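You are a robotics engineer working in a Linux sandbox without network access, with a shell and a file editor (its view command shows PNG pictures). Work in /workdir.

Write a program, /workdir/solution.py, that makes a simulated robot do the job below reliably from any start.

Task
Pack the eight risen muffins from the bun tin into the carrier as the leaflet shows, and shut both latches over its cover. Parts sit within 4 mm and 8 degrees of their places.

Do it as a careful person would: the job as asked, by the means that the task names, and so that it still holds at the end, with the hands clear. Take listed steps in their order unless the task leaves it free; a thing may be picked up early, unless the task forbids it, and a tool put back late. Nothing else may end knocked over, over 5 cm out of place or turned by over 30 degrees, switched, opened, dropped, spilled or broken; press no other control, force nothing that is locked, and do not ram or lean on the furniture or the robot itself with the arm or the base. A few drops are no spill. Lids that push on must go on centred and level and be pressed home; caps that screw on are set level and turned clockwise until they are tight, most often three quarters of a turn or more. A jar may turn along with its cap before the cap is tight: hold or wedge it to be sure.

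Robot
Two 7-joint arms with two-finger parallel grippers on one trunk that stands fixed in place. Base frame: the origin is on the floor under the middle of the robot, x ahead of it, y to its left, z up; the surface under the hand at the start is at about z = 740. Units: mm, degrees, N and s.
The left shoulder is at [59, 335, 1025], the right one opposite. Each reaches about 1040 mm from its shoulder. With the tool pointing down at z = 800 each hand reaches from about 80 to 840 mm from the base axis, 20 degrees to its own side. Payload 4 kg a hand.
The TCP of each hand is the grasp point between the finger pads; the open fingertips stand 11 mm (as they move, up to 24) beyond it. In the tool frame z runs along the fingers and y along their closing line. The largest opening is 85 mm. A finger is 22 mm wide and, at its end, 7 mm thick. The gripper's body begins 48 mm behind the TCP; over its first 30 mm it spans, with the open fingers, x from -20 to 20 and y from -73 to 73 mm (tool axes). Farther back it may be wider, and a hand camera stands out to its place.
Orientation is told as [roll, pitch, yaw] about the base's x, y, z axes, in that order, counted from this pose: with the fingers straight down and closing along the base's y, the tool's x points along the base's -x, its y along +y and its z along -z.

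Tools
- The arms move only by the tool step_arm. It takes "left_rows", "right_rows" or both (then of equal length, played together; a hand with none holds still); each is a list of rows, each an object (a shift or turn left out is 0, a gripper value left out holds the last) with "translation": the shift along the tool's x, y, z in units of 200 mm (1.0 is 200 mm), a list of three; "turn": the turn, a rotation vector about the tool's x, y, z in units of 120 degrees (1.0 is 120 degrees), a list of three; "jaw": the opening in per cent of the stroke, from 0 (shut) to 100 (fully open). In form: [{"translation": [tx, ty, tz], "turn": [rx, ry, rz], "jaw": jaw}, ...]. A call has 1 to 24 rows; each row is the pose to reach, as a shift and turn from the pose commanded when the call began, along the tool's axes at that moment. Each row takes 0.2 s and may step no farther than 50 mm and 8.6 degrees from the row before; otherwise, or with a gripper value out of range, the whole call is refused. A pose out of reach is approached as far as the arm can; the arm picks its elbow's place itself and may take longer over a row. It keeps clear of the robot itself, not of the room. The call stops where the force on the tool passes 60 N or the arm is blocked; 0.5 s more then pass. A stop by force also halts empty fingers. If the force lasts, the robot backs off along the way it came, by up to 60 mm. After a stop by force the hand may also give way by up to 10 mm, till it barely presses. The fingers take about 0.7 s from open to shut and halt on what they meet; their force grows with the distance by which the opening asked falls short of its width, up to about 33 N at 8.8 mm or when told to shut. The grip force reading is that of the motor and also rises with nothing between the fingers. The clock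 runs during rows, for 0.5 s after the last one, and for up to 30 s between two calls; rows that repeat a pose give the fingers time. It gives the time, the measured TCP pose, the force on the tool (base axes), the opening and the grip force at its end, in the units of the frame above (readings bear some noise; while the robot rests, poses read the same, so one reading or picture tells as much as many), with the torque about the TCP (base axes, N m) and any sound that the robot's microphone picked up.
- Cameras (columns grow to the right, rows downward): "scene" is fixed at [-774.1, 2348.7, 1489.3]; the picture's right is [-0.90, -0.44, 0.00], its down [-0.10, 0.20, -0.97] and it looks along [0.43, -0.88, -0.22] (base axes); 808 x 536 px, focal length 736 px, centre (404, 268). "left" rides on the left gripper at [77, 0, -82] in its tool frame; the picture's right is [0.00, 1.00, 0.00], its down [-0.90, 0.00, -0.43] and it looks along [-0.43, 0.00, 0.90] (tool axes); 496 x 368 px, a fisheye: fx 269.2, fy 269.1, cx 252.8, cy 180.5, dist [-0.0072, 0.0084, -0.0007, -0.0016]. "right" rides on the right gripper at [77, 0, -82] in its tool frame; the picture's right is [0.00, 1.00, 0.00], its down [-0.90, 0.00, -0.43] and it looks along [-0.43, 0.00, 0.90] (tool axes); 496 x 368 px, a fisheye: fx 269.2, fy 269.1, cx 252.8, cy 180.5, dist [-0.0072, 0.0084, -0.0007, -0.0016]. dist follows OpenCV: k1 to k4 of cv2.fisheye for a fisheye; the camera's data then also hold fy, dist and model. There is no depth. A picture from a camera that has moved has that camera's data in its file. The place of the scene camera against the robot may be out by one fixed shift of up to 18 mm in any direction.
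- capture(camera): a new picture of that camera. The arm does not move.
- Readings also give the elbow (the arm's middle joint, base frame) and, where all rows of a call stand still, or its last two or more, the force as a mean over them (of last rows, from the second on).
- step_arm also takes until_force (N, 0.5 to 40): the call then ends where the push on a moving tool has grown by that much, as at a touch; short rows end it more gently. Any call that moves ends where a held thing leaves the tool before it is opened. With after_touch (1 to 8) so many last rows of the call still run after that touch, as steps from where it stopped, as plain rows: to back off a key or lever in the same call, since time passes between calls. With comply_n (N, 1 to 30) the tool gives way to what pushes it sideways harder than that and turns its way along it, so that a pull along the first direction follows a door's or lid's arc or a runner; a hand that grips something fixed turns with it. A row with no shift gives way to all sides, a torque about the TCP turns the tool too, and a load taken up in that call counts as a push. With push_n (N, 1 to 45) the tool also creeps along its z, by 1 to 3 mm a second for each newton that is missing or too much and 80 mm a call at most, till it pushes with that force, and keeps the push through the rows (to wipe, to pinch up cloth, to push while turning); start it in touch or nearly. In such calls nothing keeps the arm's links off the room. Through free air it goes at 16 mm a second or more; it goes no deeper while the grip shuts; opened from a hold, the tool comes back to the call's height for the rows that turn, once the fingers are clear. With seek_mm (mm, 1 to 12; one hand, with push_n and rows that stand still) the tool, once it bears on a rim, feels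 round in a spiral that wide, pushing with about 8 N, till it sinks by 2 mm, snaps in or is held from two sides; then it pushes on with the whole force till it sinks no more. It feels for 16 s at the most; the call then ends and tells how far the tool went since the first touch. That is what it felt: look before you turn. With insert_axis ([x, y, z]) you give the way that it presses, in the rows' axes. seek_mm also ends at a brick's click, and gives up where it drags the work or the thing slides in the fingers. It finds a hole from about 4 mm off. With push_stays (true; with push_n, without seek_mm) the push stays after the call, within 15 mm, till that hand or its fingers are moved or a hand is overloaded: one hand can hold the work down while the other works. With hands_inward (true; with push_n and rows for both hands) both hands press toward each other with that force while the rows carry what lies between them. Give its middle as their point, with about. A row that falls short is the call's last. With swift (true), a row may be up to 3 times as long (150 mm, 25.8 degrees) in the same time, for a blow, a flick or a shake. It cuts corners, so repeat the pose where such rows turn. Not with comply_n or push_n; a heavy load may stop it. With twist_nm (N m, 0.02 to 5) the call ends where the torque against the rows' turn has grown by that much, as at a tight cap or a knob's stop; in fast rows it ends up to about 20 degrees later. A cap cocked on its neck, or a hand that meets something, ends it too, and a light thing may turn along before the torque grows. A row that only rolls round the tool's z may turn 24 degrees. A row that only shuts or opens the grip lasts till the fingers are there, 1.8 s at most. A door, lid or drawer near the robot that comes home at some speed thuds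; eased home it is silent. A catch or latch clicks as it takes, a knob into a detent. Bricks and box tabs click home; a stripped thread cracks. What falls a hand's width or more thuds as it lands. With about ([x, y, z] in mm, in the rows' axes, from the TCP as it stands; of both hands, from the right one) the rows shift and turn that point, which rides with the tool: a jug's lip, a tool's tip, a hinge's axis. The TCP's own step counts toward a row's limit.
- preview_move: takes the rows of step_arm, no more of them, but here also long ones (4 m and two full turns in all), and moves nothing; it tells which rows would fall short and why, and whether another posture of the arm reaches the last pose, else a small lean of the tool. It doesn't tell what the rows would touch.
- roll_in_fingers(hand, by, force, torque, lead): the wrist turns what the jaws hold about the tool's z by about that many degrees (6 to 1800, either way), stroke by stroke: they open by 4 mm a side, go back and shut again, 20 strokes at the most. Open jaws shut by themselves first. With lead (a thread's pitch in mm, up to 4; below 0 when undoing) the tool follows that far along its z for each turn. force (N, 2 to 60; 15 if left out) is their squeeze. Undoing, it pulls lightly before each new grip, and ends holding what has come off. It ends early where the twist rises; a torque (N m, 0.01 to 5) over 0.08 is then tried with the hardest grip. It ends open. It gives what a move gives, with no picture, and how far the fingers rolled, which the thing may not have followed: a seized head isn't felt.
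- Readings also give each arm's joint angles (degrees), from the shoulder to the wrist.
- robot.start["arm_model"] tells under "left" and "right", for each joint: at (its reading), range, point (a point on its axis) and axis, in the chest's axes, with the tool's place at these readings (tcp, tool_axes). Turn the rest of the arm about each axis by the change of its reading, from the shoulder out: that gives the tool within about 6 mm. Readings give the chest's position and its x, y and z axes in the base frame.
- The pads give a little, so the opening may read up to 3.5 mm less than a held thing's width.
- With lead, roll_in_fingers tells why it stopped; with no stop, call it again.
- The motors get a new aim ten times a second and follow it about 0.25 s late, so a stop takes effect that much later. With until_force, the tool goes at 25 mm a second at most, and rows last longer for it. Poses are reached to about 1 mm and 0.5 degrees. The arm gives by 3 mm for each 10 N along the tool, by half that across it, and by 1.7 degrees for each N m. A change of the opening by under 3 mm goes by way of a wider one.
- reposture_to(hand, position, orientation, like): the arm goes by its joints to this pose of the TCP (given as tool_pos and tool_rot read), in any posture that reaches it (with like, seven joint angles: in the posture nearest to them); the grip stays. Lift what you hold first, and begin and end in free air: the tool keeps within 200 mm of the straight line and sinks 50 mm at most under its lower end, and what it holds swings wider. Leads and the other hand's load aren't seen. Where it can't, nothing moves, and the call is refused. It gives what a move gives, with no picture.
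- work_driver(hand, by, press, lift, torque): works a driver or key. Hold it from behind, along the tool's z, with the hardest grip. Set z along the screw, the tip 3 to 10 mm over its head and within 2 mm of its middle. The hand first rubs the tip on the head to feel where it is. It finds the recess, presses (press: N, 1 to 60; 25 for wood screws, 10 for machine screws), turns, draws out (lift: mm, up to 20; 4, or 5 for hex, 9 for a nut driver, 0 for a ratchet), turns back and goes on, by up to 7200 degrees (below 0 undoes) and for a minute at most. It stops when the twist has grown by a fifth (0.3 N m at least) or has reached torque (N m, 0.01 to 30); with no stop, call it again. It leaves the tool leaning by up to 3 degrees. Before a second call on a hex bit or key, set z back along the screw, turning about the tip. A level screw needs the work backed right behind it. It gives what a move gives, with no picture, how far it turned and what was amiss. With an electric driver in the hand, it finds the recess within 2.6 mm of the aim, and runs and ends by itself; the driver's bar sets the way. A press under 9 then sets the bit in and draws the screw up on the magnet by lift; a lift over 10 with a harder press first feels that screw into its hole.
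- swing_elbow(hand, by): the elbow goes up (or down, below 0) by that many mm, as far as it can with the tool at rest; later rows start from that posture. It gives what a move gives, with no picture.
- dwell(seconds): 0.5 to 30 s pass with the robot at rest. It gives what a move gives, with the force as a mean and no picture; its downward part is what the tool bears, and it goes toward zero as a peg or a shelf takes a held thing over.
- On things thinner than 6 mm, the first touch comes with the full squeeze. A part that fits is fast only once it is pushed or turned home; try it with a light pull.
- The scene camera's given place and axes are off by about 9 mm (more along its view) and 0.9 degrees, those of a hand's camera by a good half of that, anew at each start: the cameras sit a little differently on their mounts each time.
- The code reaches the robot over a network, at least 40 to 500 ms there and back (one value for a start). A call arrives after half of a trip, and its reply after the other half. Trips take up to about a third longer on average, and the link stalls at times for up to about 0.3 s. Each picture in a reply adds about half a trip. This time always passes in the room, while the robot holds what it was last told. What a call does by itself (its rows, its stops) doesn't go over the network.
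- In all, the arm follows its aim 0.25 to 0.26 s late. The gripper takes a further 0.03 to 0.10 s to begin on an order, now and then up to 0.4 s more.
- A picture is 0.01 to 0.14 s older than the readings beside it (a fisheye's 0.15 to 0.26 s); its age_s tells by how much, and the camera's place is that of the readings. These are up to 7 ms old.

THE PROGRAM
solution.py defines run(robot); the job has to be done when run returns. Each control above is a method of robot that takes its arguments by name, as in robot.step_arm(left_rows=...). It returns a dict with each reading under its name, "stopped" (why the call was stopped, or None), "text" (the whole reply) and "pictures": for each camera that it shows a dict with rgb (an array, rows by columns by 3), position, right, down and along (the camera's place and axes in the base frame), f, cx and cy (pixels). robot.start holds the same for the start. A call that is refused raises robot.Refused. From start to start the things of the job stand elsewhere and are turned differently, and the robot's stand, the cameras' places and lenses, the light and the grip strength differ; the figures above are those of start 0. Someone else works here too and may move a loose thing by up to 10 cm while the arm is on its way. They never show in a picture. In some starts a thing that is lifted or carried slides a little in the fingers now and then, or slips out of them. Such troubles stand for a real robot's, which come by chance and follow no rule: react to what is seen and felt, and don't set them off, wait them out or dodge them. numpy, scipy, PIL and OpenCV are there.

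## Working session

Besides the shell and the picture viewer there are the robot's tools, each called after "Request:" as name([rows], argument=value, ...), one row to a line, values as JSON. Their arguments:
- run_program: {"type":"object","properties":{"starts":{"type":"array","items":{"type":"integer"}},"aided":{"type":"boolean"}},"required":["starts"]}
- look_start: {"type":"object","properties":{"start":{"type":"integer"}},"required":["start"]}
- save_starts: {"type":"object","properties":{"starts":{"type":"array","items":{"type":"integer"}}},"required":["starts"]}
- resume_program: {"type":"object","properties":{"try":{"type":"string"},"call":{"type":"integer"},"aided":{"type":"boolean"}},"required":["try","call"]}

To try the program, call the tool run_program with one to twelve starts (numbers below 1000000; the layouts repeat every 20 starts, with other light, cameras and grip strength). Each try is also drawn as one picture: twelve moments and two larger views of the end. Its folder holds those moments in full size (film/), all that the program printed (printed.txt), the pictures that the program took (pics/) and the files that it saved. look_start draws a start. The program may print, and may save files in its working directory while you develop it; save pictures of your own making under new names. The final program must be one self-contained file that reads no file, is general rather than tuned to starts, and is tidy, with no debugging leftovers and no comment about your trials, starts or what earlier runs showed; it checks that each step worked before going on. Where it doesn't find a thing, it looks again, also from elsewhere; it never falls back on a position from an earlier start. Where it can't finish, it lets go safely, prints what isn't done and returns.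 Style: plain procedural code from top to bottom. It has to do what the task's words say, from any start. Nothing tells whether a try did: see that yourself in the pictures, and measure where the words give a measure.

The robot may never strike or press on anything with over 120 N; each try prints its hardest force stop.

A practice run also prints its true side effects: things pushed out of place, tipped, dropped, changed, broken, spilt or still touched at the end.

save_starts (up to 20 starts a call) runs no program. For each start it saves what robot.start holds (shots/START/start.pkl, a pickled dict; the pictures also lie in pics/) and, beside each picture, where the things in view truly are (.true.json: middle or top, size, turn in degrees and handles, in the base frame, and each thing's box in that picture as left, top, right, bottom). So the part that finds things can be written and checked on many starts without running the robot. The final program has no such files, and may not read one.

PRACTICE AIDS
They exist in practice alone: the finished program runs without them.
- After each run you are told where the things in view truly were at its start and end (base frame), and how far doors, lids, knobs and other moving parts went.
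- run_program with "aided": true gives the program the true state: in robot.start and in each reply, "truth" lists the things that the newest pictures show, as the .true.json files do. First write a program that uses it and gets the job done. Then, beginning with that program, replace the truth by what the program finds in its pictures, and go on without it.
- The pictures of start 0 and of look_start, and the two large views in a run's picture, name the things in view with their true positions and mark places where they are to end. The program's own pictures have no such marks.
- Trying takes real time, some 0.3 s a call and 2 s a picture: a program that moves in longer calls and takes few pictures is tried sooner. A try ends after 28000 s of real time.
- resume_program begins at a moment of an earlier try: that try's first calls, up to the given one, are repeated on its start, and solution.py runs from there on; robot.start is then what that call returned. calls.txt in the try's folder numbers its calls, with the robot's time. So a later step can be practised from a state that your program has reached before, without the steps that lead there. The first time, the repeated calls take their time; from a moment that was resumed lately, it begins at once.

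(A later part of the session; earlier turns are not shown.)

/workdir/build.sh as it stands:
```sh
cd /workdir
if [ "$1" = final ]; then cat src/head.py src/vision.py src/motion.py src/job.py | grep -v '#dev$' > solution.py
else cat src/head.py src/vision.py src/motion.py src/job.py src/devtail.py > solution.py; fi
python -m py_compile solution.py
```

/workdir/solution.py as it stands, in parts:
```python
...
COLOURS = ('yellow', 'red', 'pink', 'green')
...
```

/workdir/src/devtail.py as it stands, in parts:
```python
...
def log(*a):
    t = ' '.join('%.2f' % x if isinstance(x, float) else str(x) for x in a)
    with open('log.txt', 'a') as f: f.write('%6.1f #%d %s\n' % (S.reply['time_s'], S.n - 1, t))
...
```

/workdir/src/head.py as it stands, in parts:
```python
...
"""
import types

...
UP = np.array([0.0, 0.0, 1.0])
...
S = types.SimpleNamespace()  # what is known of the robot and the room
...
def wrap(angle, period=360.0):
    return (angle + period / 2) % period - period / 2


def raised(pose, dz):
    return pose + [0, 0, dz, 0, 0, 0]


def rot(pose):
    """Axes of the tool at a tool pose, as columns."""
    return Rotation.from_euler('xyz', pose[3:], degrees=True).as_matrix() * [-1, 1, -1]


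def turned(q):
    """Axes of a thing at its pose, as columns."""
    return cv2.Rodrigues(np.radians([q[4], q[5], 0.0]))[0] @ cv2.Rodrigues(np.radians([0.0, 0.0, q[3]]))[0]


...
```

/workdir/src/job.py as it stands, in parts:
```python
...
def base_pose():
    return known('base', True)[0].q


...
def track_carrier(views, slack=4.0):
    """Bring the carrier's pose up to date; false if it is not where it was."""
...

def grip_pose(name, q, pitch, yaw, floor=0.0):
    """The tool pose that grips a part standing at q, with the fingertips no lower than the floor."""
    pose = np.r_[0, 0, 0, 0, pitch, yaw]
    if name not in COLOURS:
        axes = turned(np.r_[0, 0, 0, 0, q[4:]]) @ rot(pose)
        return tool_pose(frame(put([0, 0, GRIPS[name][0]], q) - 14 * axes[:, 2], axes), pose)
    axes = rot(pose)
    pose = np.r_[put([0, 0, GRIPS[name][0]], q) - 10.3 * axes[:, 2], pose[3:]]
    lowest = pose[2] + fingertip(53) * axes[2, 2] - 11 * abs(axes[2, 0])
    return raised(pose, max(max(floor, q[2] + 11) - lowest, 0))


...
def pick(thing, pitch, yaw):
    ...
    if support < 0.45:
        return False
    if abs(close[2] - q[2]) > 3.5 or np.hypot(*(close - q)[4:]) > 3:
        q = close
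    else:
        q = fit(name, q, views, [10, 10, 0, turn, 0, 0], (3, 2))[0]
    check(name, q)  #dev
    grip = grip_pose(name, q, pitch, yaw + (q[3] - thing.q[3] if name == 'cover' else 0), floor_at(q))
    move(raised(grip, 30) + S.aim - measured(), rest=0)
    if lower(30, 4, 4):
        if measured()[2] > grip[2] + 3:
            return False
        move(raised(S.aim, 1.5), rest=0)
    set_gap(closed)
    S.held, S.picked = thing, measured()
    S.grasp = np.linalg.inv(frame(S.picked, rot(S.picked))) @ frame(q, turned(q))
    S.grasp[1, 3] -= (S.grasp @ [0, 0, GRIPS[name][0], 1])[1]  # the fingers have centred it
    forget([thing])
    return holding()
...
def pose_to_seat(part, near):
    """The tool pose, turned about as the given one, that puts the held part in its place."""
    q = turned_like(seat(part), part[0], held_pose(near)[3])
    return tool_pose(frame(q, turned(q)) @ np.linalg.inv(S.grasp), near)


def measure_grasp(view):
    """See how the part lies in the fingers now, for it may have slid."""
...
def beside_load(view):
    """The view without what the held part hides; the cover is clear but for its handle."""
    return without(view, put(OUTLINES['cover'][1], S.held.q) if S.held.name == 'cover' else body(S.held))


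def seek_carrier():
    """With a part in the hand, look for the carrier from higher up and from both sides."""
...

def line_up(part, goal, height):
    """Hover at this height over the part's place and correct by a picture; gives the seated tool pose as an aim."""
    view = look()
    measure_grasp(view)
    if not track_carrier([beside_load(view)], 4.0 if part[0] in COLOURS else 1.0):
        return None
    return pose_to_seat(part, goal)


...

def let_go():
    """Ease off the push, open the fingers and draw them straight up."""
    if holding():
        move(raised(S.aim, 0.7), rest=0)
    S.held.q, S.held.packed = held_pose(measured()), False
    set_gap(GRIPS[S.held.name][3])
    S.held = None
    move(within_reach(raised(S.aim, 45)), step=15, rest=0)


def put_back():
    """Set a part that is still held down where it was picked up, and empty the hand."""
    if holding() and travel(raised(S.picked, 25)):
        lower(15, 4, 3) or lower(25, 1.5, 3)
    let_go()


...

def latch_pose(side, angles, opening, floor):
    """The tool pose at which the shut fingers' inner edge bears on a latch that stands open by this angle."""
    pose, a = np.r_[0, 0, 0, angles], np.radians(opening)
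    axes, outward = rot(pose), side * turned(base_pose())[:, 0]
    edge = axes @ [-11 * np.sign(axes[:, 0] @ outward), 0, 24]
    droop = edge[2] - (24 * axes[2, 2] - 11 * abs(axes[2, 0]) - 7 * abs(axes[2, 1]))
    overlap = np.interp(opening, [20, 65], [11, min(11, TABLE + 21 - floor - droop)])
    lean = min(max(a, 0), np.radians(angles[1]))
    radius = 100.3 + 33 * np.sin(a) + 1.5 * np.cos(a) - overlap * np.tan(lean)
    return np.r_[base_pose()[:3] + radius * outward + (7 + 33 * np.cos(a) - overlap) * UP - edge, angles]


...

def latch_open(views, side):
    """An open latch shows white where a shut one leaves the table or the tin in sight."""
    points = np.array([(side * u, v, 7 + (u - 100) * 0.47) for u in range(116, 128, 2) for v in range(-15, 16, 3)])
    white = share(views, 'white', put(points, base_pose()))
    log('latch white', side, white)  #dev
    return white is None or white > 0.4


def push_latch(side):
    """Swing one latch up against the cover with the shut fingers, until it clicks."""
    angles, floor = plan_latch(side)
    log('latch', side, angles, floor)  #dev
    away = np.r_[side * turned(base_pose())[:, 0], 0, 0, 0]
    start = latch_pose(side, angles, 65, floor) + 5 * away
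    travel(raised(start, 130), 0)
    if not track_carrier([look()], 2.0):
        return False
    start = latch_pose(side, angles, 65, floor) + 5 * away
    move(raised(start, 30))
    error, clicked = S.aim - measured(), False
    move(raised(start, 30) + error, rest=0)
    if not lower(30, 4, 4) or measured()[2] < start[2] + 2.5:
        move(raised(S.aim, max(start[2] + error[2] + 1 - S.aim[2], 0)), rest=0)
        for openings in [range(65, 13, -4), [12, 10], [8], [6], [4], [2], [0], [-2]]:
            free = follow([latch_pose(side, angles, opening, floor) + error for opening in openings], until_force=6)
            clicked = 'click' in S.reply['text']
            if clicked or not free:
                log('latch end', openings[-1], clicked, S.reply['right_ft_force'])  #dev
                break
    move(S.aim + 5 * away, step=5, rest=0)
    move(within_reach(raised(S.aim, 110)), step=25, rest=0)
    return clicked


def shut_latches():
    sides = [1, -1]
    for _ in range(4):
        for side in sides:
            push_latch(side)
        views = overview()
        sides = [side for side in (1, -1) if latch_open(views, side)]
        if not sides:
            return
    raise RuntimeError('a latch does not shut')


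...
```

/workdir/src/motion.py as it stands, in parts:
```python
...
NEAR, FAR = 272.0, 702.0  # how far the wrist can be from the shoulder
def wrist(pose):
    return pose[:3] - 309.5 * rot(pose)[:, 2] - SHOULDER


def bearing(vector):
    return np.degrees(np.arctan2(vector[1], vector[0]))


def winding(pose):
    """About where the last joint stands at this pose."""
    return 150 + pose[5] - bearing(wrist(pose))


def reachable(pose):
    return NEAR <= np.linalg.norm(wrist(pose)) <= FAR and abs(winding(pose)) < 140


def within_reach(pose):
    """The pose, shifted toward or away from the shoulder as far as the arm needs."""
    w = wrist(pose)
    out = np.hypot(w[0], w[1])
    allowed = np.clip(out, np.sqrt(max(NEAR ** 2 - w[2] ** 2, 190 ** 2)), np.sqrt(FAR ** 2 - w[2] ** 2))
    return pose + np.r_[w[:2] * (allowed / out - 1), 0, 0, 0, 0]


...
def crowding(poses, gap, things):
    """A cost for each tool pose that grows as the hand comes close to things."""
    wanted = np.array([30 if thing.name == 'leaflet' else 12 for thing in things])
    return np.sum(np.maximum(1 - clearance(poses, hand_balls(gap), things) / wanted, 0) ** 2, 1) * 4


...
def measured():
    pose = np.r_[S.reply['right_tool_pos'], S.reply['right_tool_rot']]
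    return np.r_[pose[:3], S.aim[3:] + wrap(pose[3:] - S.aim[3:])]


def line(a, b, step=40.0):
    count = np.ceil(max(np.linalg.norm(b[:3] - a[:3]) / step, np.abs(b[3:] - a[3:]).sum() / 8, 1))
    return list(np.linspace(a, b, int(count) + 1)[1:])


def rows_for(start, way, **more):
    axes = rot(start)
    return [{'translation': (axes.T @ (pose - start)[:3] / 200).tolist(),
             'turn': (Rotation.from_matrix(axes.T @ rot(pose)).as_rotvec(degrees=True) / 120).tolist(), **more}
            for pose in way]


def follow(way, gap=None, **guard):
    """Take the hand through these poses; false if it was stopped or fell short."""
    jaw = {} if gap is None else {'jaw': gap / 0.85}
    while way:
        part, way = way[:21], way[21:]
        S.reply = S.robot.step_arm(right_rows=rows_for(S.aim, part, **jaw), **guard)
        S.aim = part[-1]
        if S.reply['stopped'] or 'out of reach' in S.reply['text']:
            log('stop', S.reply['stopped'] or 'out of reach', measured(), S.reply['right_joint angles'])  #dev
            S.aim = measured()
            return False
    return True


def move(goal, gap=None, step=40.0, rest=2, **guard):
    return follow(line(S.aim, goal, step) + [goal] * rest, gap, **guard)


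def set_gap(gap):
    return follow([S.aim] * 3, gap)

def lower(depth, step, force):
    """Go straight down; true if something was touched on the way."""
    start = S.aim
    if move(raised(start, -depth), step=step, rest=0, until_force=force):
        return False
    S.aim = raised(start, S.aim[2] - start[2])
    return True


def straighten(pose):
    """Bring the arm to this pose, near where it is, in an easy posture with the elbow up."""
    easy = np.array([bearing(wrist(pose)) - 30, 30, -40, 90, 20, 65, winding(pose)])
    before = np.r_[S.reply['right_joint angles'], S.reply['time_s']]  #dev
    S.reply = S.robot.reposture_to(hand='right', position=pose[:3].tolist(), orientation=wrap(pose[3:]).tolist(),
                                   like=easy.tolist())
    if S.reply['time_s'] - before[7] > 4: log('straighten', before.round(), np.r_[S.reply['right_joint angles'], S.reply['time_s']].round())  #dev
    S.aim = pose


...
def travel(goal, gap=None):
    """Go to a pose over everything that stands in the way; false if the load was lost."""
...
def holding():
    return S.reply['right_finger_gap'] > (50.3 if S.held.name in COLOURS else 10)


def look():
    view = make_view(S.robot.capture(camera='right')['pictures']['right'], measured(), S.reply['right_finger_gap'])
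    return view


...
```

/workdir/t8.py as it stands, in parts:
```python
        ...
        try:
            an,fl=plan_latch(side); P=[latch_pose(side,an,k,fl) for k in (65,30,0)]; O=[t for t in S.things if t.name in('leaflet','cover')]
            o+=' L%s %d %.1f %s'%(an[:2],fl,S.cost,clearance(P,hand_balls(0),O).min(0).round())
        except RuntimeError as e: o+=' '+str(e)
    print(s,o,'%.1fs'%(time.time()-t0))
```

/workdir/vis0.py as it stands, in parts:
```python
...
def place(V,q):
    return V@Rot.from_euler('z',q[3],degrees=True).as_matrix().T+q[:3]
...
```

```bash
cd /workdir
python - <<'E'
s=open('src/job.py').read()
a=s.index('def latch_pose'); b=s.index('def latch_open')
s=s[:a]+'''def latch_pose(side, stance, opening):
    """The tool pose at which the side of the shut fingers bears on a latch that stands open by this angle.

    The stance is the tool's roll, its lean away from the cover, its yaw, and how far the fingers
    reach below the tip of the open latch."""
    roll, lean, yaw, overlap = stance
    outward, a = side * turned(base_pose())[:, 0], np.radians(opening)
    facing = np.sign(np.cos(np.radians(yaw - bearing(outward))))
    lean, overlap = max(lean, np.interp(opening, [15, 60], [8, 0])), np.interp(opening, [20, 65], [11, overlap])
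    pose = np.r_[0, 0, 0, roll, facing * lean, yaw]
    radius = 100.3 + 33 * np.sin(a) + 1.5 * np.cos(a) - overlap * np.tan(np.clip(a, 0, np.radians(lean)))
    edge = base_pose()[:3] + radius * outward + (7 + 33 * np.cos(a) - overlap) * UP
    return np.r_[edge - rot(pose) @ [11 * facing, 0, 24], pose[3:]]


def plan_latch(side):
    """Choose the stance for pushing a latch shut."""
    heading, best = bearing(side * turned(base_pose())[:, 0]), (np.inf, None)
    others = [thing for thing in S.things if thing.name != 'base']
    for roll, lean, yaw, overlap in itertools.product(
            range(-50, 51, 10), range(0, 26, 5), np.arange(heading % 180 - 540, 90, 180), (11, 7, 3.5)):
        stance = (roll, lean, yaw, overlap)
        cost = (abs(roll) + lean) / 20 + (11 - overlap) / 8 + 3 * (abs(wrap(yaw - heading)) < 90)
        if cost > best[0] or overlap + 22 * np.sin(np.radians(lean)) + 7 * np.sin(np.radians(abs(roll))) > 18:
            continue
        poses = [latch_pose(side, stance, opening) for opening in (65, 30, 0)]
        if all(reachable(pose, 165) for pose in poses + [raised(poses[0], 40)]):
            cost += crowding(poses, 0, others).max() * 2
            best = min(best, (cost, stance), key=lambda choice: choice[0])
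    S.cost = best[0]  #dev
    if best[1] is None:
        raise RuntimeError('a latch is out of reach')
    return best[1]


'''+s[b:]
a=s.index('def push_latch'); b=s.index('def shut_latches')
s=s[:a]+'''def push_latch(side):
    """Swing one latch up against the cover with the shut fingers, until it clicks."""
    stance = plan_latch(side)
    log('latch', side, stance)  #dev
    travel(raised(latch_pose(side, stance, 65), 140), 0)
    if not track_carrier([look()], 2.0):
        return
    away = np.r_[side * turned(base_pose())[:, 0], 0, 0, 0]
    start = latch_pose(side, stance, 65) + 3.5 * away
    above = raised(start + 30 * np.tan(np.radians(stance[1])) * away, 30)
    travel(above) if False else move(above)
    error = S.aim - measured()
    move(above + error, rest=0)
    move(start + error, step=3, rest=0, until_force=4)
    log('latch start', measured() - start, S.reply['right_ft_force'])  #dev
    if measured()[2] < start[2] + stance[3] - 2:
        for openings in [range(65, 13, -3), [12, 10], [8], [6], [4], [2], [0], [-2]]:
            free = follow([latch_pose(side, stance, opening) + error for opening in openings], until_force=6)
            if 'click' in S.reply['text'] or not free:
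                break
        log('latch end', openings[-1], 'click' in S.reply['text'], S.reply['right_ft_force'])  #dev
        move(S.aim + 5 * away, step=5, rest=0)
    move(within_reach(raised(S.aim, 110)), step=25, rest=0)


'''.replace("travel(above) if False else move(above)","move(above)")+s[b:]
open('src/job.py','w').write(s)
s=open('src/motion.py').read()
s=s.replace('''def reachable(pose):
    return NEAR <= np.linalg.norm(wrist(pose)) <= FAR and abs(winding(pose)) < 140''','''def reachable(pose, twist=140):
    return NEAR <= np.linalg.norm(wrist(pose)) <= FAR and abs(winding(pose)) < twist''')
open('src/motion.py','w').write(s)
s=open('src/head.py').read()
s=s.replace('import types','import itertools\nimport types')
open('src/head.py','w').write(s)
s=open('t8.py').read()
s=s.replace("an,fl=plan_latch(side); P=[latch_pose(side,an,k,fl) for k in (65,30,0)]; O=[t for t in S.things if t.name in('leaflet','cover')]","an=plan_latch(side); P=[latch_pose(side,an,k) for k in (65,30,0)]; O=[t for t in S.things if t.name in('leaflet','cover','tin')]").replace("(an[:2],fl,S.cost,","((*an[:2],an[3],'in' if P[2][4]>0 else 'out'),winding(P[0]),S.cost,").replace("print(s,o,","print(s,o[o.index(' L'):],")
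open('t8.py','w').write(s)
E
sh build.sh; python t8.py
```

```text
0  L(0, 0, 3.5, 'out') 12 4.9 [  8.   4. 154.] L(0, 0, 11, 'out') -135 0.8 [  8. 254. 170.] 5.3s
1  L(0, 0, 11, 'out') 132 0.8 [  8. 129. 268.] L(0, 10, 3.5, 'in') 141 9.1 [  3. 141.   7.] 5.1s
2  L(0, 0, 11, 'out') -139 0.8 [  8. 248. 226.] L(0, 0, 11, 'out') 9 0.9 [  8.   8. 143.] 4.5s
3  L(0, 0, 11, 'out') -123 0.8 [  8. 140. 301.] L(0, 0, 11, 'out') 21 0.8 [  8. 134.  46.] 5.0s
4  L(0, 0, 11, 'out') -136 0.8 [  8. 236. 186.] L(0, 0, 3.5, 'out') 12 7.0 [  8.   2. 146.] 5.0s
5  L(0, 0, 11, 'out') -90 0.8 [  8.  92. 243.] L(0, 0, 11, 'out') 57 0.8 [  8. 229.  22.] 5.0s
6  L(10, 10, 11, 'in') 140 7.2 [  5.  11. 163.] L(0, 0, 11, 'out') 118 0.8 [  8. 275. 116.] 5.9s
7  L(0, 0, 11, 'out') -26 0.8 [  8. 100. 106.] L(50, 20, 3.5, 'out') -136 8.5 [  3. 363. 203.] 4.3s
8  L(0, 0, 11, 'out') -136 0.8 [  8. 189.] L(0, 0, 11, 'out') 15 0.8 [  8. 159.] 3.6s
9  L(0, 0, 11, 'out') -132 0.8 [  8. 266.] L(0, 0, 11, 'out') 15 0.8 [ 8. 13.] 4.9s
10  L(0, 0, 3.5, 'out') 13 7.0 [  8.   2. 310.] L(0, 0, 11, 'out') -129 0.8 [  8. 225. 277.] 4.3s
11  L(0, 0, 11, 'out') 11 0.8 [  8.  21. 239.] L(0, 0, 11, 'out') -137 0.8 [  8. 275. 234.] 3.9s
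12  L(0, 0, 11, 'out') -16 0.8 [ 8. 88. 92.] L(20, 5, 11, 'out') -162 2.1 [  8. 213. 332.] 4.9s
13  L(0, 0, 11, 'out') -144 0.8 [  8. 203. 273.] L(0, 0, 11, 'out') 6 0.8 [  8. 134.  24.] 3.3s
14  L(0, 0, 11, 'out') -108 0.8 [  8. 236. 249.] L(0, 0, 3.5, 'out') 28 7.0 [  8. 249.   2.] 4.0s
15  L(0, 0, 11, 'out') -127 0.8 [  8. 264. 215.] L(0, 0, 11, 'out') 22 0.8 [  8.   9. 200.] 3.5s
16  L(0, 0, 11, 'out') 111 0.8 [  8. 156. 285.] L(0, 15, 11, 'in') 132 5.1 [  9. 195.  18.] 3.6s
17  L(0, 0, 11, 'out') 28 0.8 [ 8. 36.] L(0, 0, 11, 'out') -120 0.8 [  8. 290.] 2.7s
18  L(40, 15, 7, 'out') -148 8.1 [  3. 391. 196.] L(0, 0, 11, 'out') -26 0.8 [  8. 107. 103.] 3.6s
19  L(-10, 0, 3.5, 'out') -37 3.4 [  8. 202.  15.] L(-10, 0, 11, 'out') 111 1.3 [  8. 111. 296.] 3.4s
```

Request:
run_program(starts=[0,1,7,8], aided=true)

```text
start 0: the program ran to its end; ended at 143 s after 70 calls; force stops 0; side effects: bun yellow is still touched; picture: runs/013_start0/film.png
truly, at the start (base frame, mm): carrier base middle [439.0, -152.0, 751.0], turned 81.0 degrees; flat deck middle [280.0, -431.0, 756.0], turned -91.0 degrees; legged deck middle [479.0, -392.0, 779.0], turned -86.0 degrees; small red muffin middle [297.0, 115.0, 759.0], turned -35.0 degrees; small yellow muffin middle [247.0, 286.0, 756.0], turned 131.0 degrees; small red muffin middle [271.0, -271.0, 756.0], turned 150.0 degrees; small yellow muffin middle [443.0, 115.0, 759.0], turned 106.0 degrees; small green muffin middle [604.0, 178.0, 756.0], turned -168.0 degrees; small pink muffin middle [277.0, -62.0, 756.0], turned -160.0 degrees; small green muffin middle [527.0, 59.0, 756.0], turned -77.0 degrees; small pink muffin middle [455.0, 277.0, 756.0], turned 122.0 degrees; carrier cover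 middle [421.0, -671.0, 801.0], turned 131.0 degrees; sunken muffin middle [370.0, 115.0, 755.0], turned 12.0 degrees; bun tin middle [370.0, 115.0, 748.0], turned -90.0 degrees; carrier left latch middle [421.0, -265.0, 755.0], turned to 65.0 degrees (shut 0.0, open 65.0); carrier leaflet middle [705.0, -110.0, 873.0], turned -95.0 degrees
truly, at the end (base frame, mm): carrier base middle [440.0, -153.0, 751.0], turned 81.0 degrees; flat deck middle [440.0, -153.0, 760.0], turned -9.0 degrees; legged deck middle [479.0, -392.0, 779.0], turned -86.0 degrees; small red muffin middle [297.0, 115.0, 759.0], turned -35.0 degrees; small yellow muffin middle [247.0, 286.0, 756.0], turned 131.0 degrees; small red muffin middle [271.0, -271.0, 756.0], turned 150.0 degrees; small yellow muffin middle [395.0, -188.0, 811.0], turned 82.0 degrees; small green muffin middle [604.0, 178.0, 756.0], turned -168.0 degrees; small pink muffin middle [277.0, -62.0, 756.0], turned -160.0 degrees; small green muffin middle [527.0, 59.0, 756.0], turned -77.0 degrees; small pink muffin middle [455.0, 277.0, 756.0], turned 122.0 degrees; carrier cover middle [421.0, -671.0, 801.0], turned 131.0 degrees; carrier left latch middle [421.0, -266.0, 755.0], turned to 65.0 degrees (shut 0.0, open 65.0); carrier right latch middle [458.0, -39.0, 755.0], turned to 65.0 degrees (shut 0.0, open 65.0); carrier leaflet middle [705.0, -110.0, 873.0], turned -95.0 degrees; sunken muffin middle [370.0, 115.0, 755.0], turned 12.0 degrees
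truly, parts that move: carrier left latch turns from 0 (shut) to 65 (open) degrees: 65 at the start, 65 to 65 on the way, 65 at the end; carrier right latch turns from 0 (shut) to 65 (open) degrees: 65 at the start, 65 to 65 on the way, 65 at the end
^^^^^^^^^^^^^^^^^^^^^^^^^^^^^^^^^^^^^^^^^^^^^^^^^^^^^^^^^^
  File "solution.py", line 310, in fit
    give = np.r_[slack, np.zeros((6, 6))][:, slack.any(0)]
           ~~~~~^^^^^^^^^^^^^^^^^^^^^^^^^
    res = self.concatenate(tuple(objs), axis=axis)
ValueError: all the input array dimensions except for the concatenation axis must match exactly, but along dimension 1, the array at index 0 has size 4 and the array at index 1 has size 6

start 1: the program ran to its end; ended at 134 s after 70 calls; force stops 0; side effects: bun yellow is still touched; picture: runs/013_start1/film.png
truly, at the start (base frame, mm): carrier base middle [496.0, -193.0, 751.0], turned -174.0 degrees; flat deck middle [344.0, -443.0, 756.0], turned -89.0 degrees; legged deck middle [559.0, -439.0, 779.0], turned -84.0 degrees; small red muffin middle [317.0, -235.0, 756.0], turned -114.0 degrees; small yellow muffin middle [420.0, 138.0, 759.0], turned 40.0 degrees; small red muffin middle [493.0, -8.0, 759.0], turned 31.0 degrees; small yellow muffin middle [328.0, 254.0, 756.0], turned 82.0 degrees; small green muffin middle [347.0, 138.0, 759.0], turned -7.0 degrees; small pink muffin middle [444.0, 237.0, 756.0], turned -89.0 degrees; small green muffin middle [420.0, -8.0, 759.0], turned 125.0 degrees; small pink muffin middle [570.0, 131.0, 756.0], turned -109.0 degrees; carrier cover middle [415.0, -723.0, 801.0], turned 15.0 degrees; sunken muffin middle [420.0, 65.0, 755.0], turned 12.0 degrees; bun tin middle [420.0, 65.0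, 748.0], turned -90.0 degrees; carrier right latch middle [382.0, -205.0, 755.0], turned to 65.0 degrees (shut 0.0, open 65.0); carrier left latch middle [610.0, -181.0, 755.0], turned to 65.0 degrees (shut 0.0, open 65.0)
truly, at the end (base frame, mm): carrier base middle [496.0, -193.0, 751.0], turned -174.0 degrees; flat deck middle [496.0, -195.0, 760.0], turned -84.0 degrees; legged deck middle [559.0, -439.0, 779.0], turned -84.0 degrees; small red muffin middle [317.0, -235.0, 756.0], turned -114.0 degrees; small yellow muffin middle [449.0, -158.0, 811.0], turned 46.0 degrees; small red muffin middle [493.0, -8.0, 759.0], turned 31.0 degrees; small yellow muffin middle [328.0, 254.0, 756.0], turned 82.0 degrees; small green muffin middle [347.0, 138.0, 759.0], turned -7.0 degrees; small pink muffin middle [444.0, 237.0, 756.0], turned -89.0 degrees; small green muffin middle [420.0, -8.0, 759.0], turned 125.0 degrees; small pink muffin middle [570.0, 131.0, 756.0], turned -109.0 degrees; carrier cover middle [415.0, -723.0, 801.0], turned 15.0 degrees; carrier right latch middle [382.0, -205.0, 755.0], turned to 65.0 degrees (shut 0.0, open 65.0); carrier left latch middle [610.0, -181.0, 755.0], turned to 65.0 degrees (shut 0.0, open 65.0); sunken muffin middle [420.0, 65.0, 755.0], turned 12.0 degrees; bun tin middle [420.0, 65.0, 748.0], turned -90.0 degrees
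truly, parts that move: carrier right latch turns from 0 (shut) to 65 (open) degrees: 65 at the start, 65 to 65 on the way, 65 at the end; carrier left latch turns from 0 (shut) to 65 (open) degrees: 65 at the start, 65 to 65 on the way, 65 at the end
^^^^^^^^^^^^^^^^^^^^^^^^^^^^^^^^^^^^^^^^^^^^^^^^^^^^^^^^^^
  File "solution.py", line 310, in fit
    give = np.r_[slack, np.zeros((6, 6))][:, slack.any(0)]
           ~~~~~^^^^^^^^^^^^^^^^^^^^^^^^^
    res = self.concatenate(tuple(objs), axis=axis)
ValueError: all the input array dimensions except for the concatenation axis must match exactly, but along dimension 1, the array at index 0 has size 4 and the array at index 1 has size 6

start 7: the program ran to its end; ended at 142 s after 69 calls; force stops 0; side effects: bun yellow is still touched; picture: runs/013_start7/film.png
truly, at the start (base frame, mm): carrier base middle [349.0, -271.0, 751.0], turned 18.0 degrees; flat deck middle [311.0, -511.0, 756.0], turned -92.0 degrees; legged deck middle [488.0, -504.0, 779.0], turned -93.0 degrees; small red muffin middle [483.0, 184.0, 756.0], turned -83.0 degrees; small yellow muffin middle [535.0, -46.0, 756.0], turned 79.0 degrees; small red muffin middle [443.0, -58.0, 759.0], turned 31.0 degrees; small yellow muffin middle [403.0, 208.0, 756.0], turned -176.0 degrees; small green muffin middle [311.0, 167.0, 756.0], turned 60.0 degrees; small pink muffin middle [297.0, -58.0, 759.0], turned 78.0 degrees; small green muffin middle [370.0, -58.0, 759.0], turned 125.0 degrees; small pink muffin middle [638.0, 17.0, 756.0], turned 7.0 degrees; carrier cover middle [417.0, -746.0, 801.0], turned 114.0 degrees; carrier right latch middle [458.0, -236.0, 755.0], turned to 65.0 degrees (shut 0.0, open 65.0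); carrier leaflet middle [712.0, -377.0, 873.0], turned -89.0 degrees; sunken muffin middle [370.0, 15.0, 755.0], turned 12.0 degrees; bun tin middle [370.0, 15.0, 748.0], turned -90.0 degrees
truly, at the end (base frame, mm): carrier base middle [349.0, -271.0, 751.0], turned 18.0 degrees; flat deck middle [349.0, -272.0, 760.0], turned -72.0 degrees; legged deck middle [488.0, -504.0, 779.0], turned -93.0 degrees; small red muffin middle [483.0, 184.0, 756.0], turned -83.0 degrees; small yellow muffin middle [298.0, -247.0, 811.0], turned 97.0 degrees; small red muffin middle [443.0, -58.0, 759.0], turned 31.0 degrees; small yellow muffin middle [403.0, 208.0, 756.0], turned -176.0 degrees; small green muffin middle [311.0, 167.0, 756.0], turned 60.0 degrees; small pink muffin middle [297.0, -58.0, 759.0], turned 78.0 degrees; small green muffin middle [370.0, -58.0, 759.0], turned 125.0 degrees; small pink muffin middle [638.0, 17.0, 756.0], turned 7.0 degrees; carrier cover middle [417.0, -746.0, 801.0], turned 114.0 degrees; carrier left latch middle [240.0, -307.0, 755.0], turned to 65.0 degrees (shut 0.0, open 65.0); carrier right latch middle [458.0, -236.0, 755.0], turned to 65.0 degrees (shut 0.0, open 65.0); sunken muffin middle [370.0, 15.0, 755.0], turned 12.0 degrees; bun tin middle [370.0, 15.0, 748.0], turned -90.0 degrees
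truly, parts that move: carrier right latch turns from 0 (shut) to 65 (open) degrees: 65 at the start, 65 to 65 on the way, 65 at the end; carrier left latch turns from 0 (shut) to 65 (open) degrees: 65 at the start, 65 to 65 on the way, 65 at the end
^^^^^^^^^^^^^^^^^^^^^^^^^^^^^^^^^^^^^^^^^^^^^^^^^^^^^^^^^^
  File "solution.py", line 310, in fit
    give = np.r_[slack, np.zeros((6, 6))][:, slack.any(0)]
           ~~~~~^^^^^^^^^^^^^^^^^^^^^^^^^
    res = self.concatenate(tuple(objs), axis=axis)
ValueError: all the input array dimensions except for the concatenation axis must match exactly, but along dimension 1, the array at index 0 has size 4 and the array at index 1 has size 6

start 8: the program ran to its end; ended at 144 s after 69 calls; force stops 0; side effects: bun yellow is still touched; picture: runs/013_start8/film.png
truly, at the start (base frame, mm): carrier base middle [490.0, -117.0, 751.0], turned -96.0 degrees; flat deck middle [353.0, -359.0, 756.0], turned -9.0 degrees; legged deck middle [560.0, -353.0, 779.0], turned -102.0 degrees; small red muffin middle [347.0, 165.0, 759.0], turned -35.0 degrees; small yellow muffin middle [549.0, 329.0, 756.0], turned -145.0 degrees; small red muffin middle [316.0, -23.0, 756.0], turned -173.0 degrees; small yellow muffin middle [493.0, 165.0, 759.0], turned 106.0 degrees; small green muffin middle [347.0, 238.0, 759.0], turned -7.0 degrees; small pink muffin middle [327.0, 346.0, 756.0], turned 22.0 degrees; small green muffin middle [420.0, 92.0, 759.0], turned 125.0 degrees; small pink muffin middle [674.0, 183.0, 756.0], turned 159.0 degrees; carrier cover middle [503.0, -636.0, 801.0], turned -165.0 degrees; carrier right latch middle [479.0, -231.0, 755.0], turned to 65.0 degrees (shut 0.0, open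 65.0); carrier left latch middle [501.0, -3.0, 755.0], turned to 65.0 degrees (shut 0.0, open 65.0); carrier leaflet middle [765.0, -108.0, 873.0], turned -90.0 degrees; sunken muffin middle [420.0, 165.0, 755.0], turned 12.0 degrees
truly, at the end (base frame, mm): carrier base middle [490.0, -117.0, 751.0], turned -96.0 degrees; flat deck middle [491.0, -116.0, 760.0], turned -5.0 degrees; legged deck middle [560.0, -353.0, 779.0], turned -102.0 degrees; small red muffin middle [347.0, 165.0, 759.0], turned -35.0 degrees; small yellow muffin middle [549.0, 329.0, 756.0], turned -145.0 degrees; small red muffin middle [316.0, -23.0, 756.0], turned -173.0 degrees; small yellow muffin middle [447.0, -152.0, 813.0], turned 101.0 degrees; small green muffin middle [347.0, 238.0, 759.0], turned -7.0 degrees; small pink muffin middle [327.0, 346.0, 756.0], turned 22.0 degrees; small green muffin middle [420.0, 92.0, 759.0], turned 125.0 degrees; small pink muffin middle [674.0, 183.0, 756.0], turned 159.0 degrees; carrier cover middle [503.0, -636.0, 801.0], turned -165.0 degrees; carrier right latch middle [479.0, -231.0, 755.0], turned to 65.0 degrees (shut 0.0, open 65.0); carrier left latch middle [501.0, -2.0, 755.0], turned to 65.0 degrees (shut 0.0, open 65.0); carrier leaflet middle [765.0, -108.0, 873.0], turned -90.0 degrees; sunken muffin middle [420.0, 165.0, 755.0], turned 12.0 degrees
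truly, parts that move: carrier right latch turns from 0 (shut) to 65 (open) degrees: 65 at the start, 65 to 65 on the way, 65 at the end; carrier left latch turns from 0 (shut) to 65 (open) degrees: 65 at the start, 65 to 65 on the way, 65 at the end
^^^^^^^^^^^^^^^^^^^^^^^^^^^^^^^^^^^^^^^^^^^^^^^^^^^^^^^^^^
  File "solution.py", line 310, in fit
    give = np.r_[slack, np.zeros((6, 6))][:, slack.any(0)]
           ~~~~~^^^^^^^^^^^^^^^^^^^^^^^^^
    res = self.concatenate(tuple(objs), axis=axis)
ValueError: all the input array dimensions except for the concatenation axis must match exactly, but along dimension 1, the array at index 0 has size 4 and the array at index 1 has size 6
```

```bash
cd /workdir; for s in 0 1 7 8; do echo == $s; grep -v '^ *File\|^    [a-z~^ ]*[=(]\|\^\^' runs/013_start$s/log.txt | head -24 | cut -c1-200; done; sed -n 1,3p runs/013_start0/calls.txt | cut -c1-200
```

```text
== 0
  39.7 #5 things leaf(615,-100) tin(375,120) flat(283,-438) legg(487,-396) cove(424,-681) yell(253,288) yell(451,120) red(304,120) red(277,-276) sunk(376,117) pink(286,-63) pink(460,282) gree(610,183)
  75.0 #9 calibrate [ 439.7 -151.3  740.    80.6    0.     0. ] 0.95 [-3.9  4.3  4.   0.4  0.2 -0.4]
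  75.0 #9 things base(439,-151) leaf(610,-95) tin(370,115) flat(283,-429) legg(478,-390) cove(421,-669) yell(445,117) yell(253,285) red(298,117) red(274,-270) sunk(370,114) pink(280,-60) pink(457,276)
  90.0 #11 pick flat deck (-5, np.float64(-179.99999999999997)) [-0.  -0.   0.  -0.1 -0.6 -0. ] 0.91
  90.0 #11    truth flat deck [ 0.8 -0.8 -0.1] -0.12 tilt 0 0.00
  99.8 #12 grasp [0.  0.2 1.2] [-2.5 -0.1 -0.2] 0.86
  99.8 #12    truth flat deck [ 0.8 -0.1  0.5] 0.03 tilt 0 0.37
  99.8 #12 track base [ 0.1 -0.2 -0.1] 0.93
 104.1 #13 grasp [-0.1  0.1  0.2] [ 0.1 -0.1 -0.1] 0.84
 104.1 #13    truth flat deck [ 0.8 -0.   0.3] -0.30 tilt 0 0.25
 104.1 #13 track base [ 0.1 -0.2  0.1] 0.91
 105.8 #13 hover error [ 1.  -0.3  0.6  0.2 -0.   0.1]
 111.3 #13 stop stopped in row 15 (right hand): the force on the tool changed by as much as was asked; the commanded pose now lies on the row's line, as far along as the tool got [ 440.6 -151.1  781.6
 111.3 #13 touch flat deck [ 0.5 -1.6  0.2  0.2 -0.   0.1] [0.0, -0.7, 1.0]
 124.0 #15 track base [ 0.4 -0.3  0. ] 0.94
 124.0 #15 inspect flat deck [-0.1 -0.6  0.2  0.   0.3 -0.3] 0.86 True
 133.1 #17 pick yellow (0, np.float64(-120.0)) [0.1 0.3 0.8 0.  0.  0. ] 0.98
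 133.1 #17    truth yellow [ 1.2  0.1 -0.5]  tilt 0 0.00
 142.9 #18 error Traceback (most recent call last):
    try: _run(robot)
    went_well = all(transfer(part) for part in missing)
    went_well = all(transfer(part) for part in missing)
    measure_grasp(view)
    found, support = fit(name + (' in case' if name in COLOURS else ''), q, [view], np.array(slack).T, (16, 9, 5, 3, 2))
== 1
  38.5 #5 things leaf(645,-105) tin(420,70) flat(349,-441) legg(565,-438) cove(418,-723) yell(328,258) yell(418,141) red(493,-3) red(322,-231) sunk(418,69) pink(442,240) pink(568,135) gree(346,141) gr
  71.6 #9 calibrate [ 496.1 -192.6  740.     6.3    0.     0. ] 0.91 [ 2.   1.1  0.5  0.4 -0.4  0.5]
  71.6 #9 things base(496,-192) leaf(645,-95) tin(420,65) flat(343,-444) legg(559,-438) cove(415,-720) yell(418,138) yell(328,252) red(316,-234) red(493,-9) sunk(418,66) pink(442,237) pink(568,132) gr
  85.7 #11 pick flat deck (0, np.float64(-179.99999999999997)) [ 0.   0.   0.   0.  -0.2  0.1] 0.93
  85.7 #11    truth flat deck [-0.  -0.2  0. ] 0.32 tilt 0 0.00
  94.4 #12 grasp [ 0.2 -0.2 -0.1] [0.  0.2 0.2] 0.86
  94.4 #12    truth flat deck [0.1 0.1 0.4] 0.46 tilt 0 0.29
  94.4 #12 track base [-0.2 -0.3  0.1] 0.91
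  98.2 #13 grasp [ 0.1  0.1 -0.1] [-0.  -0.1 -0. ] 0.88
  98.2 #13    truth flat deck [ 0.1  0.2 -0.5] 0.45 tilt 0 0.26
  98.2 #13 track base [ 0.3 -0.1 -0. ] 0.90
  99.7 #13 hover error [-0.2 -0.6 -0.1 -0.1 -0.2  0.1]
 104.5 #13 stop stopped in row 13 (right hand): the force on the tool changed by as much as was asked; the commanded pose now lies on the row's line, as far along as the tool got [ 495.8 -194.5  783.2
 104.5 #13 touch flat deck [-0.3 -1.4  0.6 -0.2 -0.2  0.1] [0.5, -0.1, -0.8]
 115.8 #15 track base [0.  0.3 0. ] 0.89
 115.8 #15 inspect flat deck [-1.1 -1.2 -0.2  0.1 -0.5  0. ] 0.85 True
 124.8 #17 pick yellow (0, np.float64(-135.0)) [0.3 0.2 0.7 0.  0.  0. ] 0.93
 124.8 #17    truth yellow [ 0.4 -0.5 -0.5]  tilt 0 0.00
 133.7 #18 error Traceback (most recent call last):
    try: _run(robot)
    went_well = all(transfer(part) for part in missing)
    went_well = all(transfer(part) for part in missing)
    measure_grasp(view)
    found, support = fit(name + (' in case' if name in COLOURS else ''), q, [view], np.array(slack).T, (16, 9, 5, 3, 2))
== 7
  41.0 #5 things leaf(615,-375) tin(365,15) flat(310,-510) legg(487,-501) cove(418,-744) yell(400,207) yell(535,-45) red(478,183) red(442,-60) sunk(367,15) pink(634,18) pink(295,-57) gree(307,165) gre
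  76.0 #9 calibrate [ 348.7 -271.4  740.    18.3    0.     0. ] 0.90 [-0.8 -1.   3.  -0.2 -0.1 -0.6]
  76.0 #9 things base(348,-271) leaf(615,-380) tin(370,15) flat(310,-510) legg(490,-504) cove(415,-741) yell(403,207) yell(532,-45) red(442,-57) red(481,183) sunk(370,15) pink(298,-57) pink(634,18) gr
  90.4 #11 pick flat deck (0, np.float64(-179.99999999999997)) [ 0.   0.1 -0.2 -0.  -0.5  0.1] 0.93
  90.4 #11    truth flat deck [-0.7  0.5  0. ] 0.36 tilt 0 0.00
  99.6 #12 grasp [0.6 0.3 0.1] [-0.  -0.3  0. ] 0.84
  99.6 #12    truth flat deck [0.  0.4 0.6] 0.12 tilt 0 0.28
  99.6 #12 track base [ 0.2 -0.3 -0.1] 0.91
 103.9 #13 grasp [-0.2 -0.1  0.4] [ 0.   0.1 -0. ] 0.86
 103.9 #13    truth flat deck [-0.  -0.7  0.5] 0.13 tilt 1 0.23
 103.9 #13 track base [ 0.  -0.2  0. ] 0.90
 105.7 #13 hover error [-0.2  0.4 -0.3  0.1 -0.2 -0.1]
 110.8 #13 stop stopped in row 13 (right hand): the force on the tool changed by as much as was asked; the commanded pose now lies on the row's line, as far along as the tool got [ 347.3 -271.9  782.2
 110.8 #13 touch flat deck [-0.2  0.3  0.1  0.1 -0.2 -0.1] [-0.1, 0.7, 0.0]
 122.6 #15 track base [-0.4  0.5 -0. ] 0.89
 122.6 #15 inspect flat deck [-0.2 -0.6 -0.2 -0.1  0.1  0.1] 0.87 True
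 131.4 #17 pick yellow (-5, np.float64(-135.0)) [ 0.  -0.3 -0.1  0.   0.   0. ] 0.90
 131.4 #17    truth yellow [ 0.2 -0.3 -0.5]  tilt 0 0.00
 141.0 #18 error Traceback (most recent call last):
    try: _run(robot)
    went_well = all(transfer(part) for part in missing)
    went_well = all(transfer(part) for part in missing)
    measure_grasp(view)
    found, support = fit(name + (' in case' if name in COLOURS else ''), q, [view], np.array(slack).T, (16, 9, 5, 3, 2))
== 8
  40.0 #5 things leaf(670,-105) tin(420,165) flat(355,-363) legg(562,-354) cove(505,-636) yell(493,165) yell(547,327) red(349,165) red(322,-24) sunk(421,165) pink(328,342) pink(670,183) gree(349,234) 
  77.9 #9 calibrate [ 490.2 -116.5  740.    84.9    0.     0. ] 0.95 [-0.9  2.9 -3.8  0.1 -0.1 -0.1]
  77.9 #9 things base(490,-116) leaf(670,-105) tin(420,165) flat(355,-360) legg(559,-354) cove(502,-636) yell(493,162) yell(547,324) red(346,162) red(319,-27) sunk(418,162) pink(325,342) pink(670,183)
  89.6 #11 pick flat deck (0, np.float64(-99.0)) [-0.1  0.  -0.3  0.  -0.1  0.1] 0.94
  89.6 #11    truth flat deck [-0.2  0.3  0. ] 0.83 tilt 0 0.00
  99.1 #12 grasp [0.4 0.1 0.3] [ 0.  -0.1 -0.1] 0.89
  99.1 #12    truth flat deck [ 0.  -0.1  0.5] 0.75 tilt 0 0.25
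  99.1 #12 track base [-0.   0.1  0. ] 0.94
 103.3 #13 grasp [-0.1 -0.1  0.4] [-0.  -0.   0.1] 0.89
 103.3 #13    truth flat deck [ 0.2 -0.1  0. ] 0.74 tilt 0 0.19
 103.3 #13 track base [ 0.1 -0.3  0. ] 0.88
 105.2 #13 hover error [ 0.2  0.5 -0.1 -0.2  0.2  0.3]
 110.6 #13 stop stopped in row 14 (right hand): the force on the tool changed by as much as was asked; the commanded pose now lies on the row's line, as far along as the tool got [ 490.5 -116.3  779.9
 110.6 #13 touch flat deck [ 0.3  0.6  0.1 -0.   0.1  0.3] [-0.1, 0.7, 0.5]
 124.4 #15 track base [-0.1  0.3 -0.1] 0.89
 124.4 #15 inspect flat deck [ 0.7  0.6 -0.6  0.3 -0.4 -0. ] 0.84 True
 134.6 #17 pick yellow (0, np.float64(-135.0)) [-0.   0.3  0.5  0.   0.   0. ] 0.97
 134.6 #17    truth yellow [ 0.5 -0.4 -0.5]  tilt 0 0.00
 144.1 #18 error Traceback (most recent call last):
    try: _run(robot)
    went_well = all(transfer(part) for part in missing)
    went_well = all(transfer(part) for part in missing)
    measure_grasp(view)
    found, support = fit(name + (' in case' if name in COLOURS else ''), q, [view], np.array(slack).T, (16, 9, 5, 3, 2))
1 3.5 s step_arm
2 6.1 s step_arm
3 9.2 s step_arm
```

```bash
cd /workdir
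python - <<'E'
s=open('src/vision.py').read()
s=s.replace("give = np.r_[slack, np.zeros((6, 6))][:, slack.any(0)]","give = np.r_[slack, 0 * slack][:, slack.any(0)]")
open('src/vision.py','w').write(s)
s=open('src/motion.py').read()
s=s.replace("log('stop', S.reply['stopped'] or 'out of reach', measured(), S.reply['right_joint angles'])  #dev","if 'as much as was asked' not in S.reply['text']: log('stop', S.reply['stopped'] or 'out of reach', measured(), S.reply['right_joint angles'])  #dev")
a=s.index('def lower'); b=s.index('def straighten')
s=s[:a]+'''def feel_to(goal, step, force):
    """Go gently to a pose, making up for what the arm is off by now; false if something was touched."""
    aim = goal + S.aim - measured()
    way = line(S.aim, aim, step)
    return follow(way, until_force=force)


'''+s[b:]
s=s.replace('''            S.aim = measured()
            return False''','''            start, S.aim = S.aim, measured()
            return False''') if 0 else s
open('src/motion.py','w').write(s)
E
python - <<'E'
import re
s=open('/workdir/src/motion.py').read()
a=s.index('def follow'); b=s.index('def move')
s=s[:a]+'''def follow(way, gap=None, **guard):
    """Take the hand through these poses; false if it was stopped or fell short."""
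    jaw = {} if gap is None else {'jaw': gap / 0.85}
    while way:
        start, part, way = S.aim, way[:21], way[21:]
        S.reply = S.robot.step_arm(right_rows=rows_for(start, part, **jaw), **guard)
        S.aim = part[-1]
        if S.reply['stopped'] or 'out of reach' in S.reply['text']:
            if 'as much as was asked' not in S.reply['text']: log('stop', S.reply['stopped'] or 'out of reach', measured(), S.reply['right_joint angles'])  #dev
            path = np.vstack([np.linspace(a, b, 20) for a, b in zip([start] + part, part)])
            misses = np.linalg.norm(path[:, :3] - S.reply['right_tool_pos'], axis=1)
            S.aim = path[misses.argmin()]
            if misses.min() > 4:
                S.aim = measured()
            return False
    return True


'''+s[b:]
open('/workdir/src/motion.py','w').write(s)
s=open('/workdir/src/job.py').read()
s=s.replace('''    move(raised(grip, 30) + S.aim - measured(), rest=0)
    if lower(30, 4, 4):
''','''    if not (feel_to(raised(grip, 22), 5, 4) and feel_to(grip, 4, 4)):
''')
a=s.index('def line_up'); b=s.index('def let_go')
s=s[:a]+'''def line_up(part, near):
    """Measure the held part and the carrier in one picture; gives the tool pose that seats it, if all is in place."""
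    view = look()
    measure_grasp(view)
    if track_carrier([beside_load(view)], 4.0 if part[0] in COLOURS else 1.0):
        return pose_to_seat(part, near)
    return None


def set_in(part, goal):
    """Carry the held part to its place and lower it in; true once it is down and let go."""
    high, low, rim = HOVERS[part[0]]
    for nudge in ((0, 0), (0, 0), (2, 0), (-2, 0), (0, 2), (0, -2)):
        if not travel(raised(pose_to_seat(part, goal), high)):
            return False
        seated = line_up(part, goal)
        if seated is not None:
            feel_to(raised(seated, high - 6), 3, 3) and feel_to(raised(seated, low), 5, 3)
            follow([S.aim] * 2)
            seated = line_up(part, goal) if holding() else None
        if seated is None:
            if not (holding() and seek_carrier()):
                return False
            continue
        aim = seated + np.r_[rot(seated)[:2, :2] @ nudge, 0, 0, 0, 0]
        for height in (rim + 4, rim + 1.5, min(rim - 2, 6), -6):
            if not feel_to(raised(aim, height), 1.0 if height > rim - 3 or height < 0 else 2.5, 2.5):
                break
            log('  descent', measured() - raised(aim, height))  #dev
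        if not holding():
            return False
        log('touch', part[0], measured() - seated, S.reply['right_ft_force'])  #dev
        if measured()[2] < seated[2] + 3:
            let_go()
            return True
        move(raised(S.aim, seated[2] + high - S.aim[2]), step=8, rest=0)
    return False


'''+s[b:]
s=s.replace('''def grip_pose''','''HOVERS = {  # heights over its seat: for the first look, for the last look, and of the rim it has to pass
    'flat deck': (48, 29, 19.5), 'legged deck': (55, 24, 16), 'cover': (92, 20, 8), **dict.fromkeys(COLOURS, (48, 17, 8))}


def grip_pose''').replace("65))}\n\n\nHOVERS","65))}\nHOVERS")
s=s.replace("        lower(15, 4, 3) or lower(25, 1.5, 3)","        feel_to(raised(S.picked, 10), 4, 3) and feel_to(raised(S.picked, -15), 1.5, 3)")
s=s.replace('''    move(above)
    error = S.aim - measured()
    move(above + error, rest=0)
    move(start + error, step=3, rest=0, until_force=4)
''','''    move(above)
    feel_to((2 * above + start) / 3, 3, 4) and feel_to(start, 3, 4)
    error = S.aim - measured()
''')
open('/workdir/src/job.py','w').write(s)
E
sh build.sh; grep -n "lower(" solution.py
```

```text
(no output)
```

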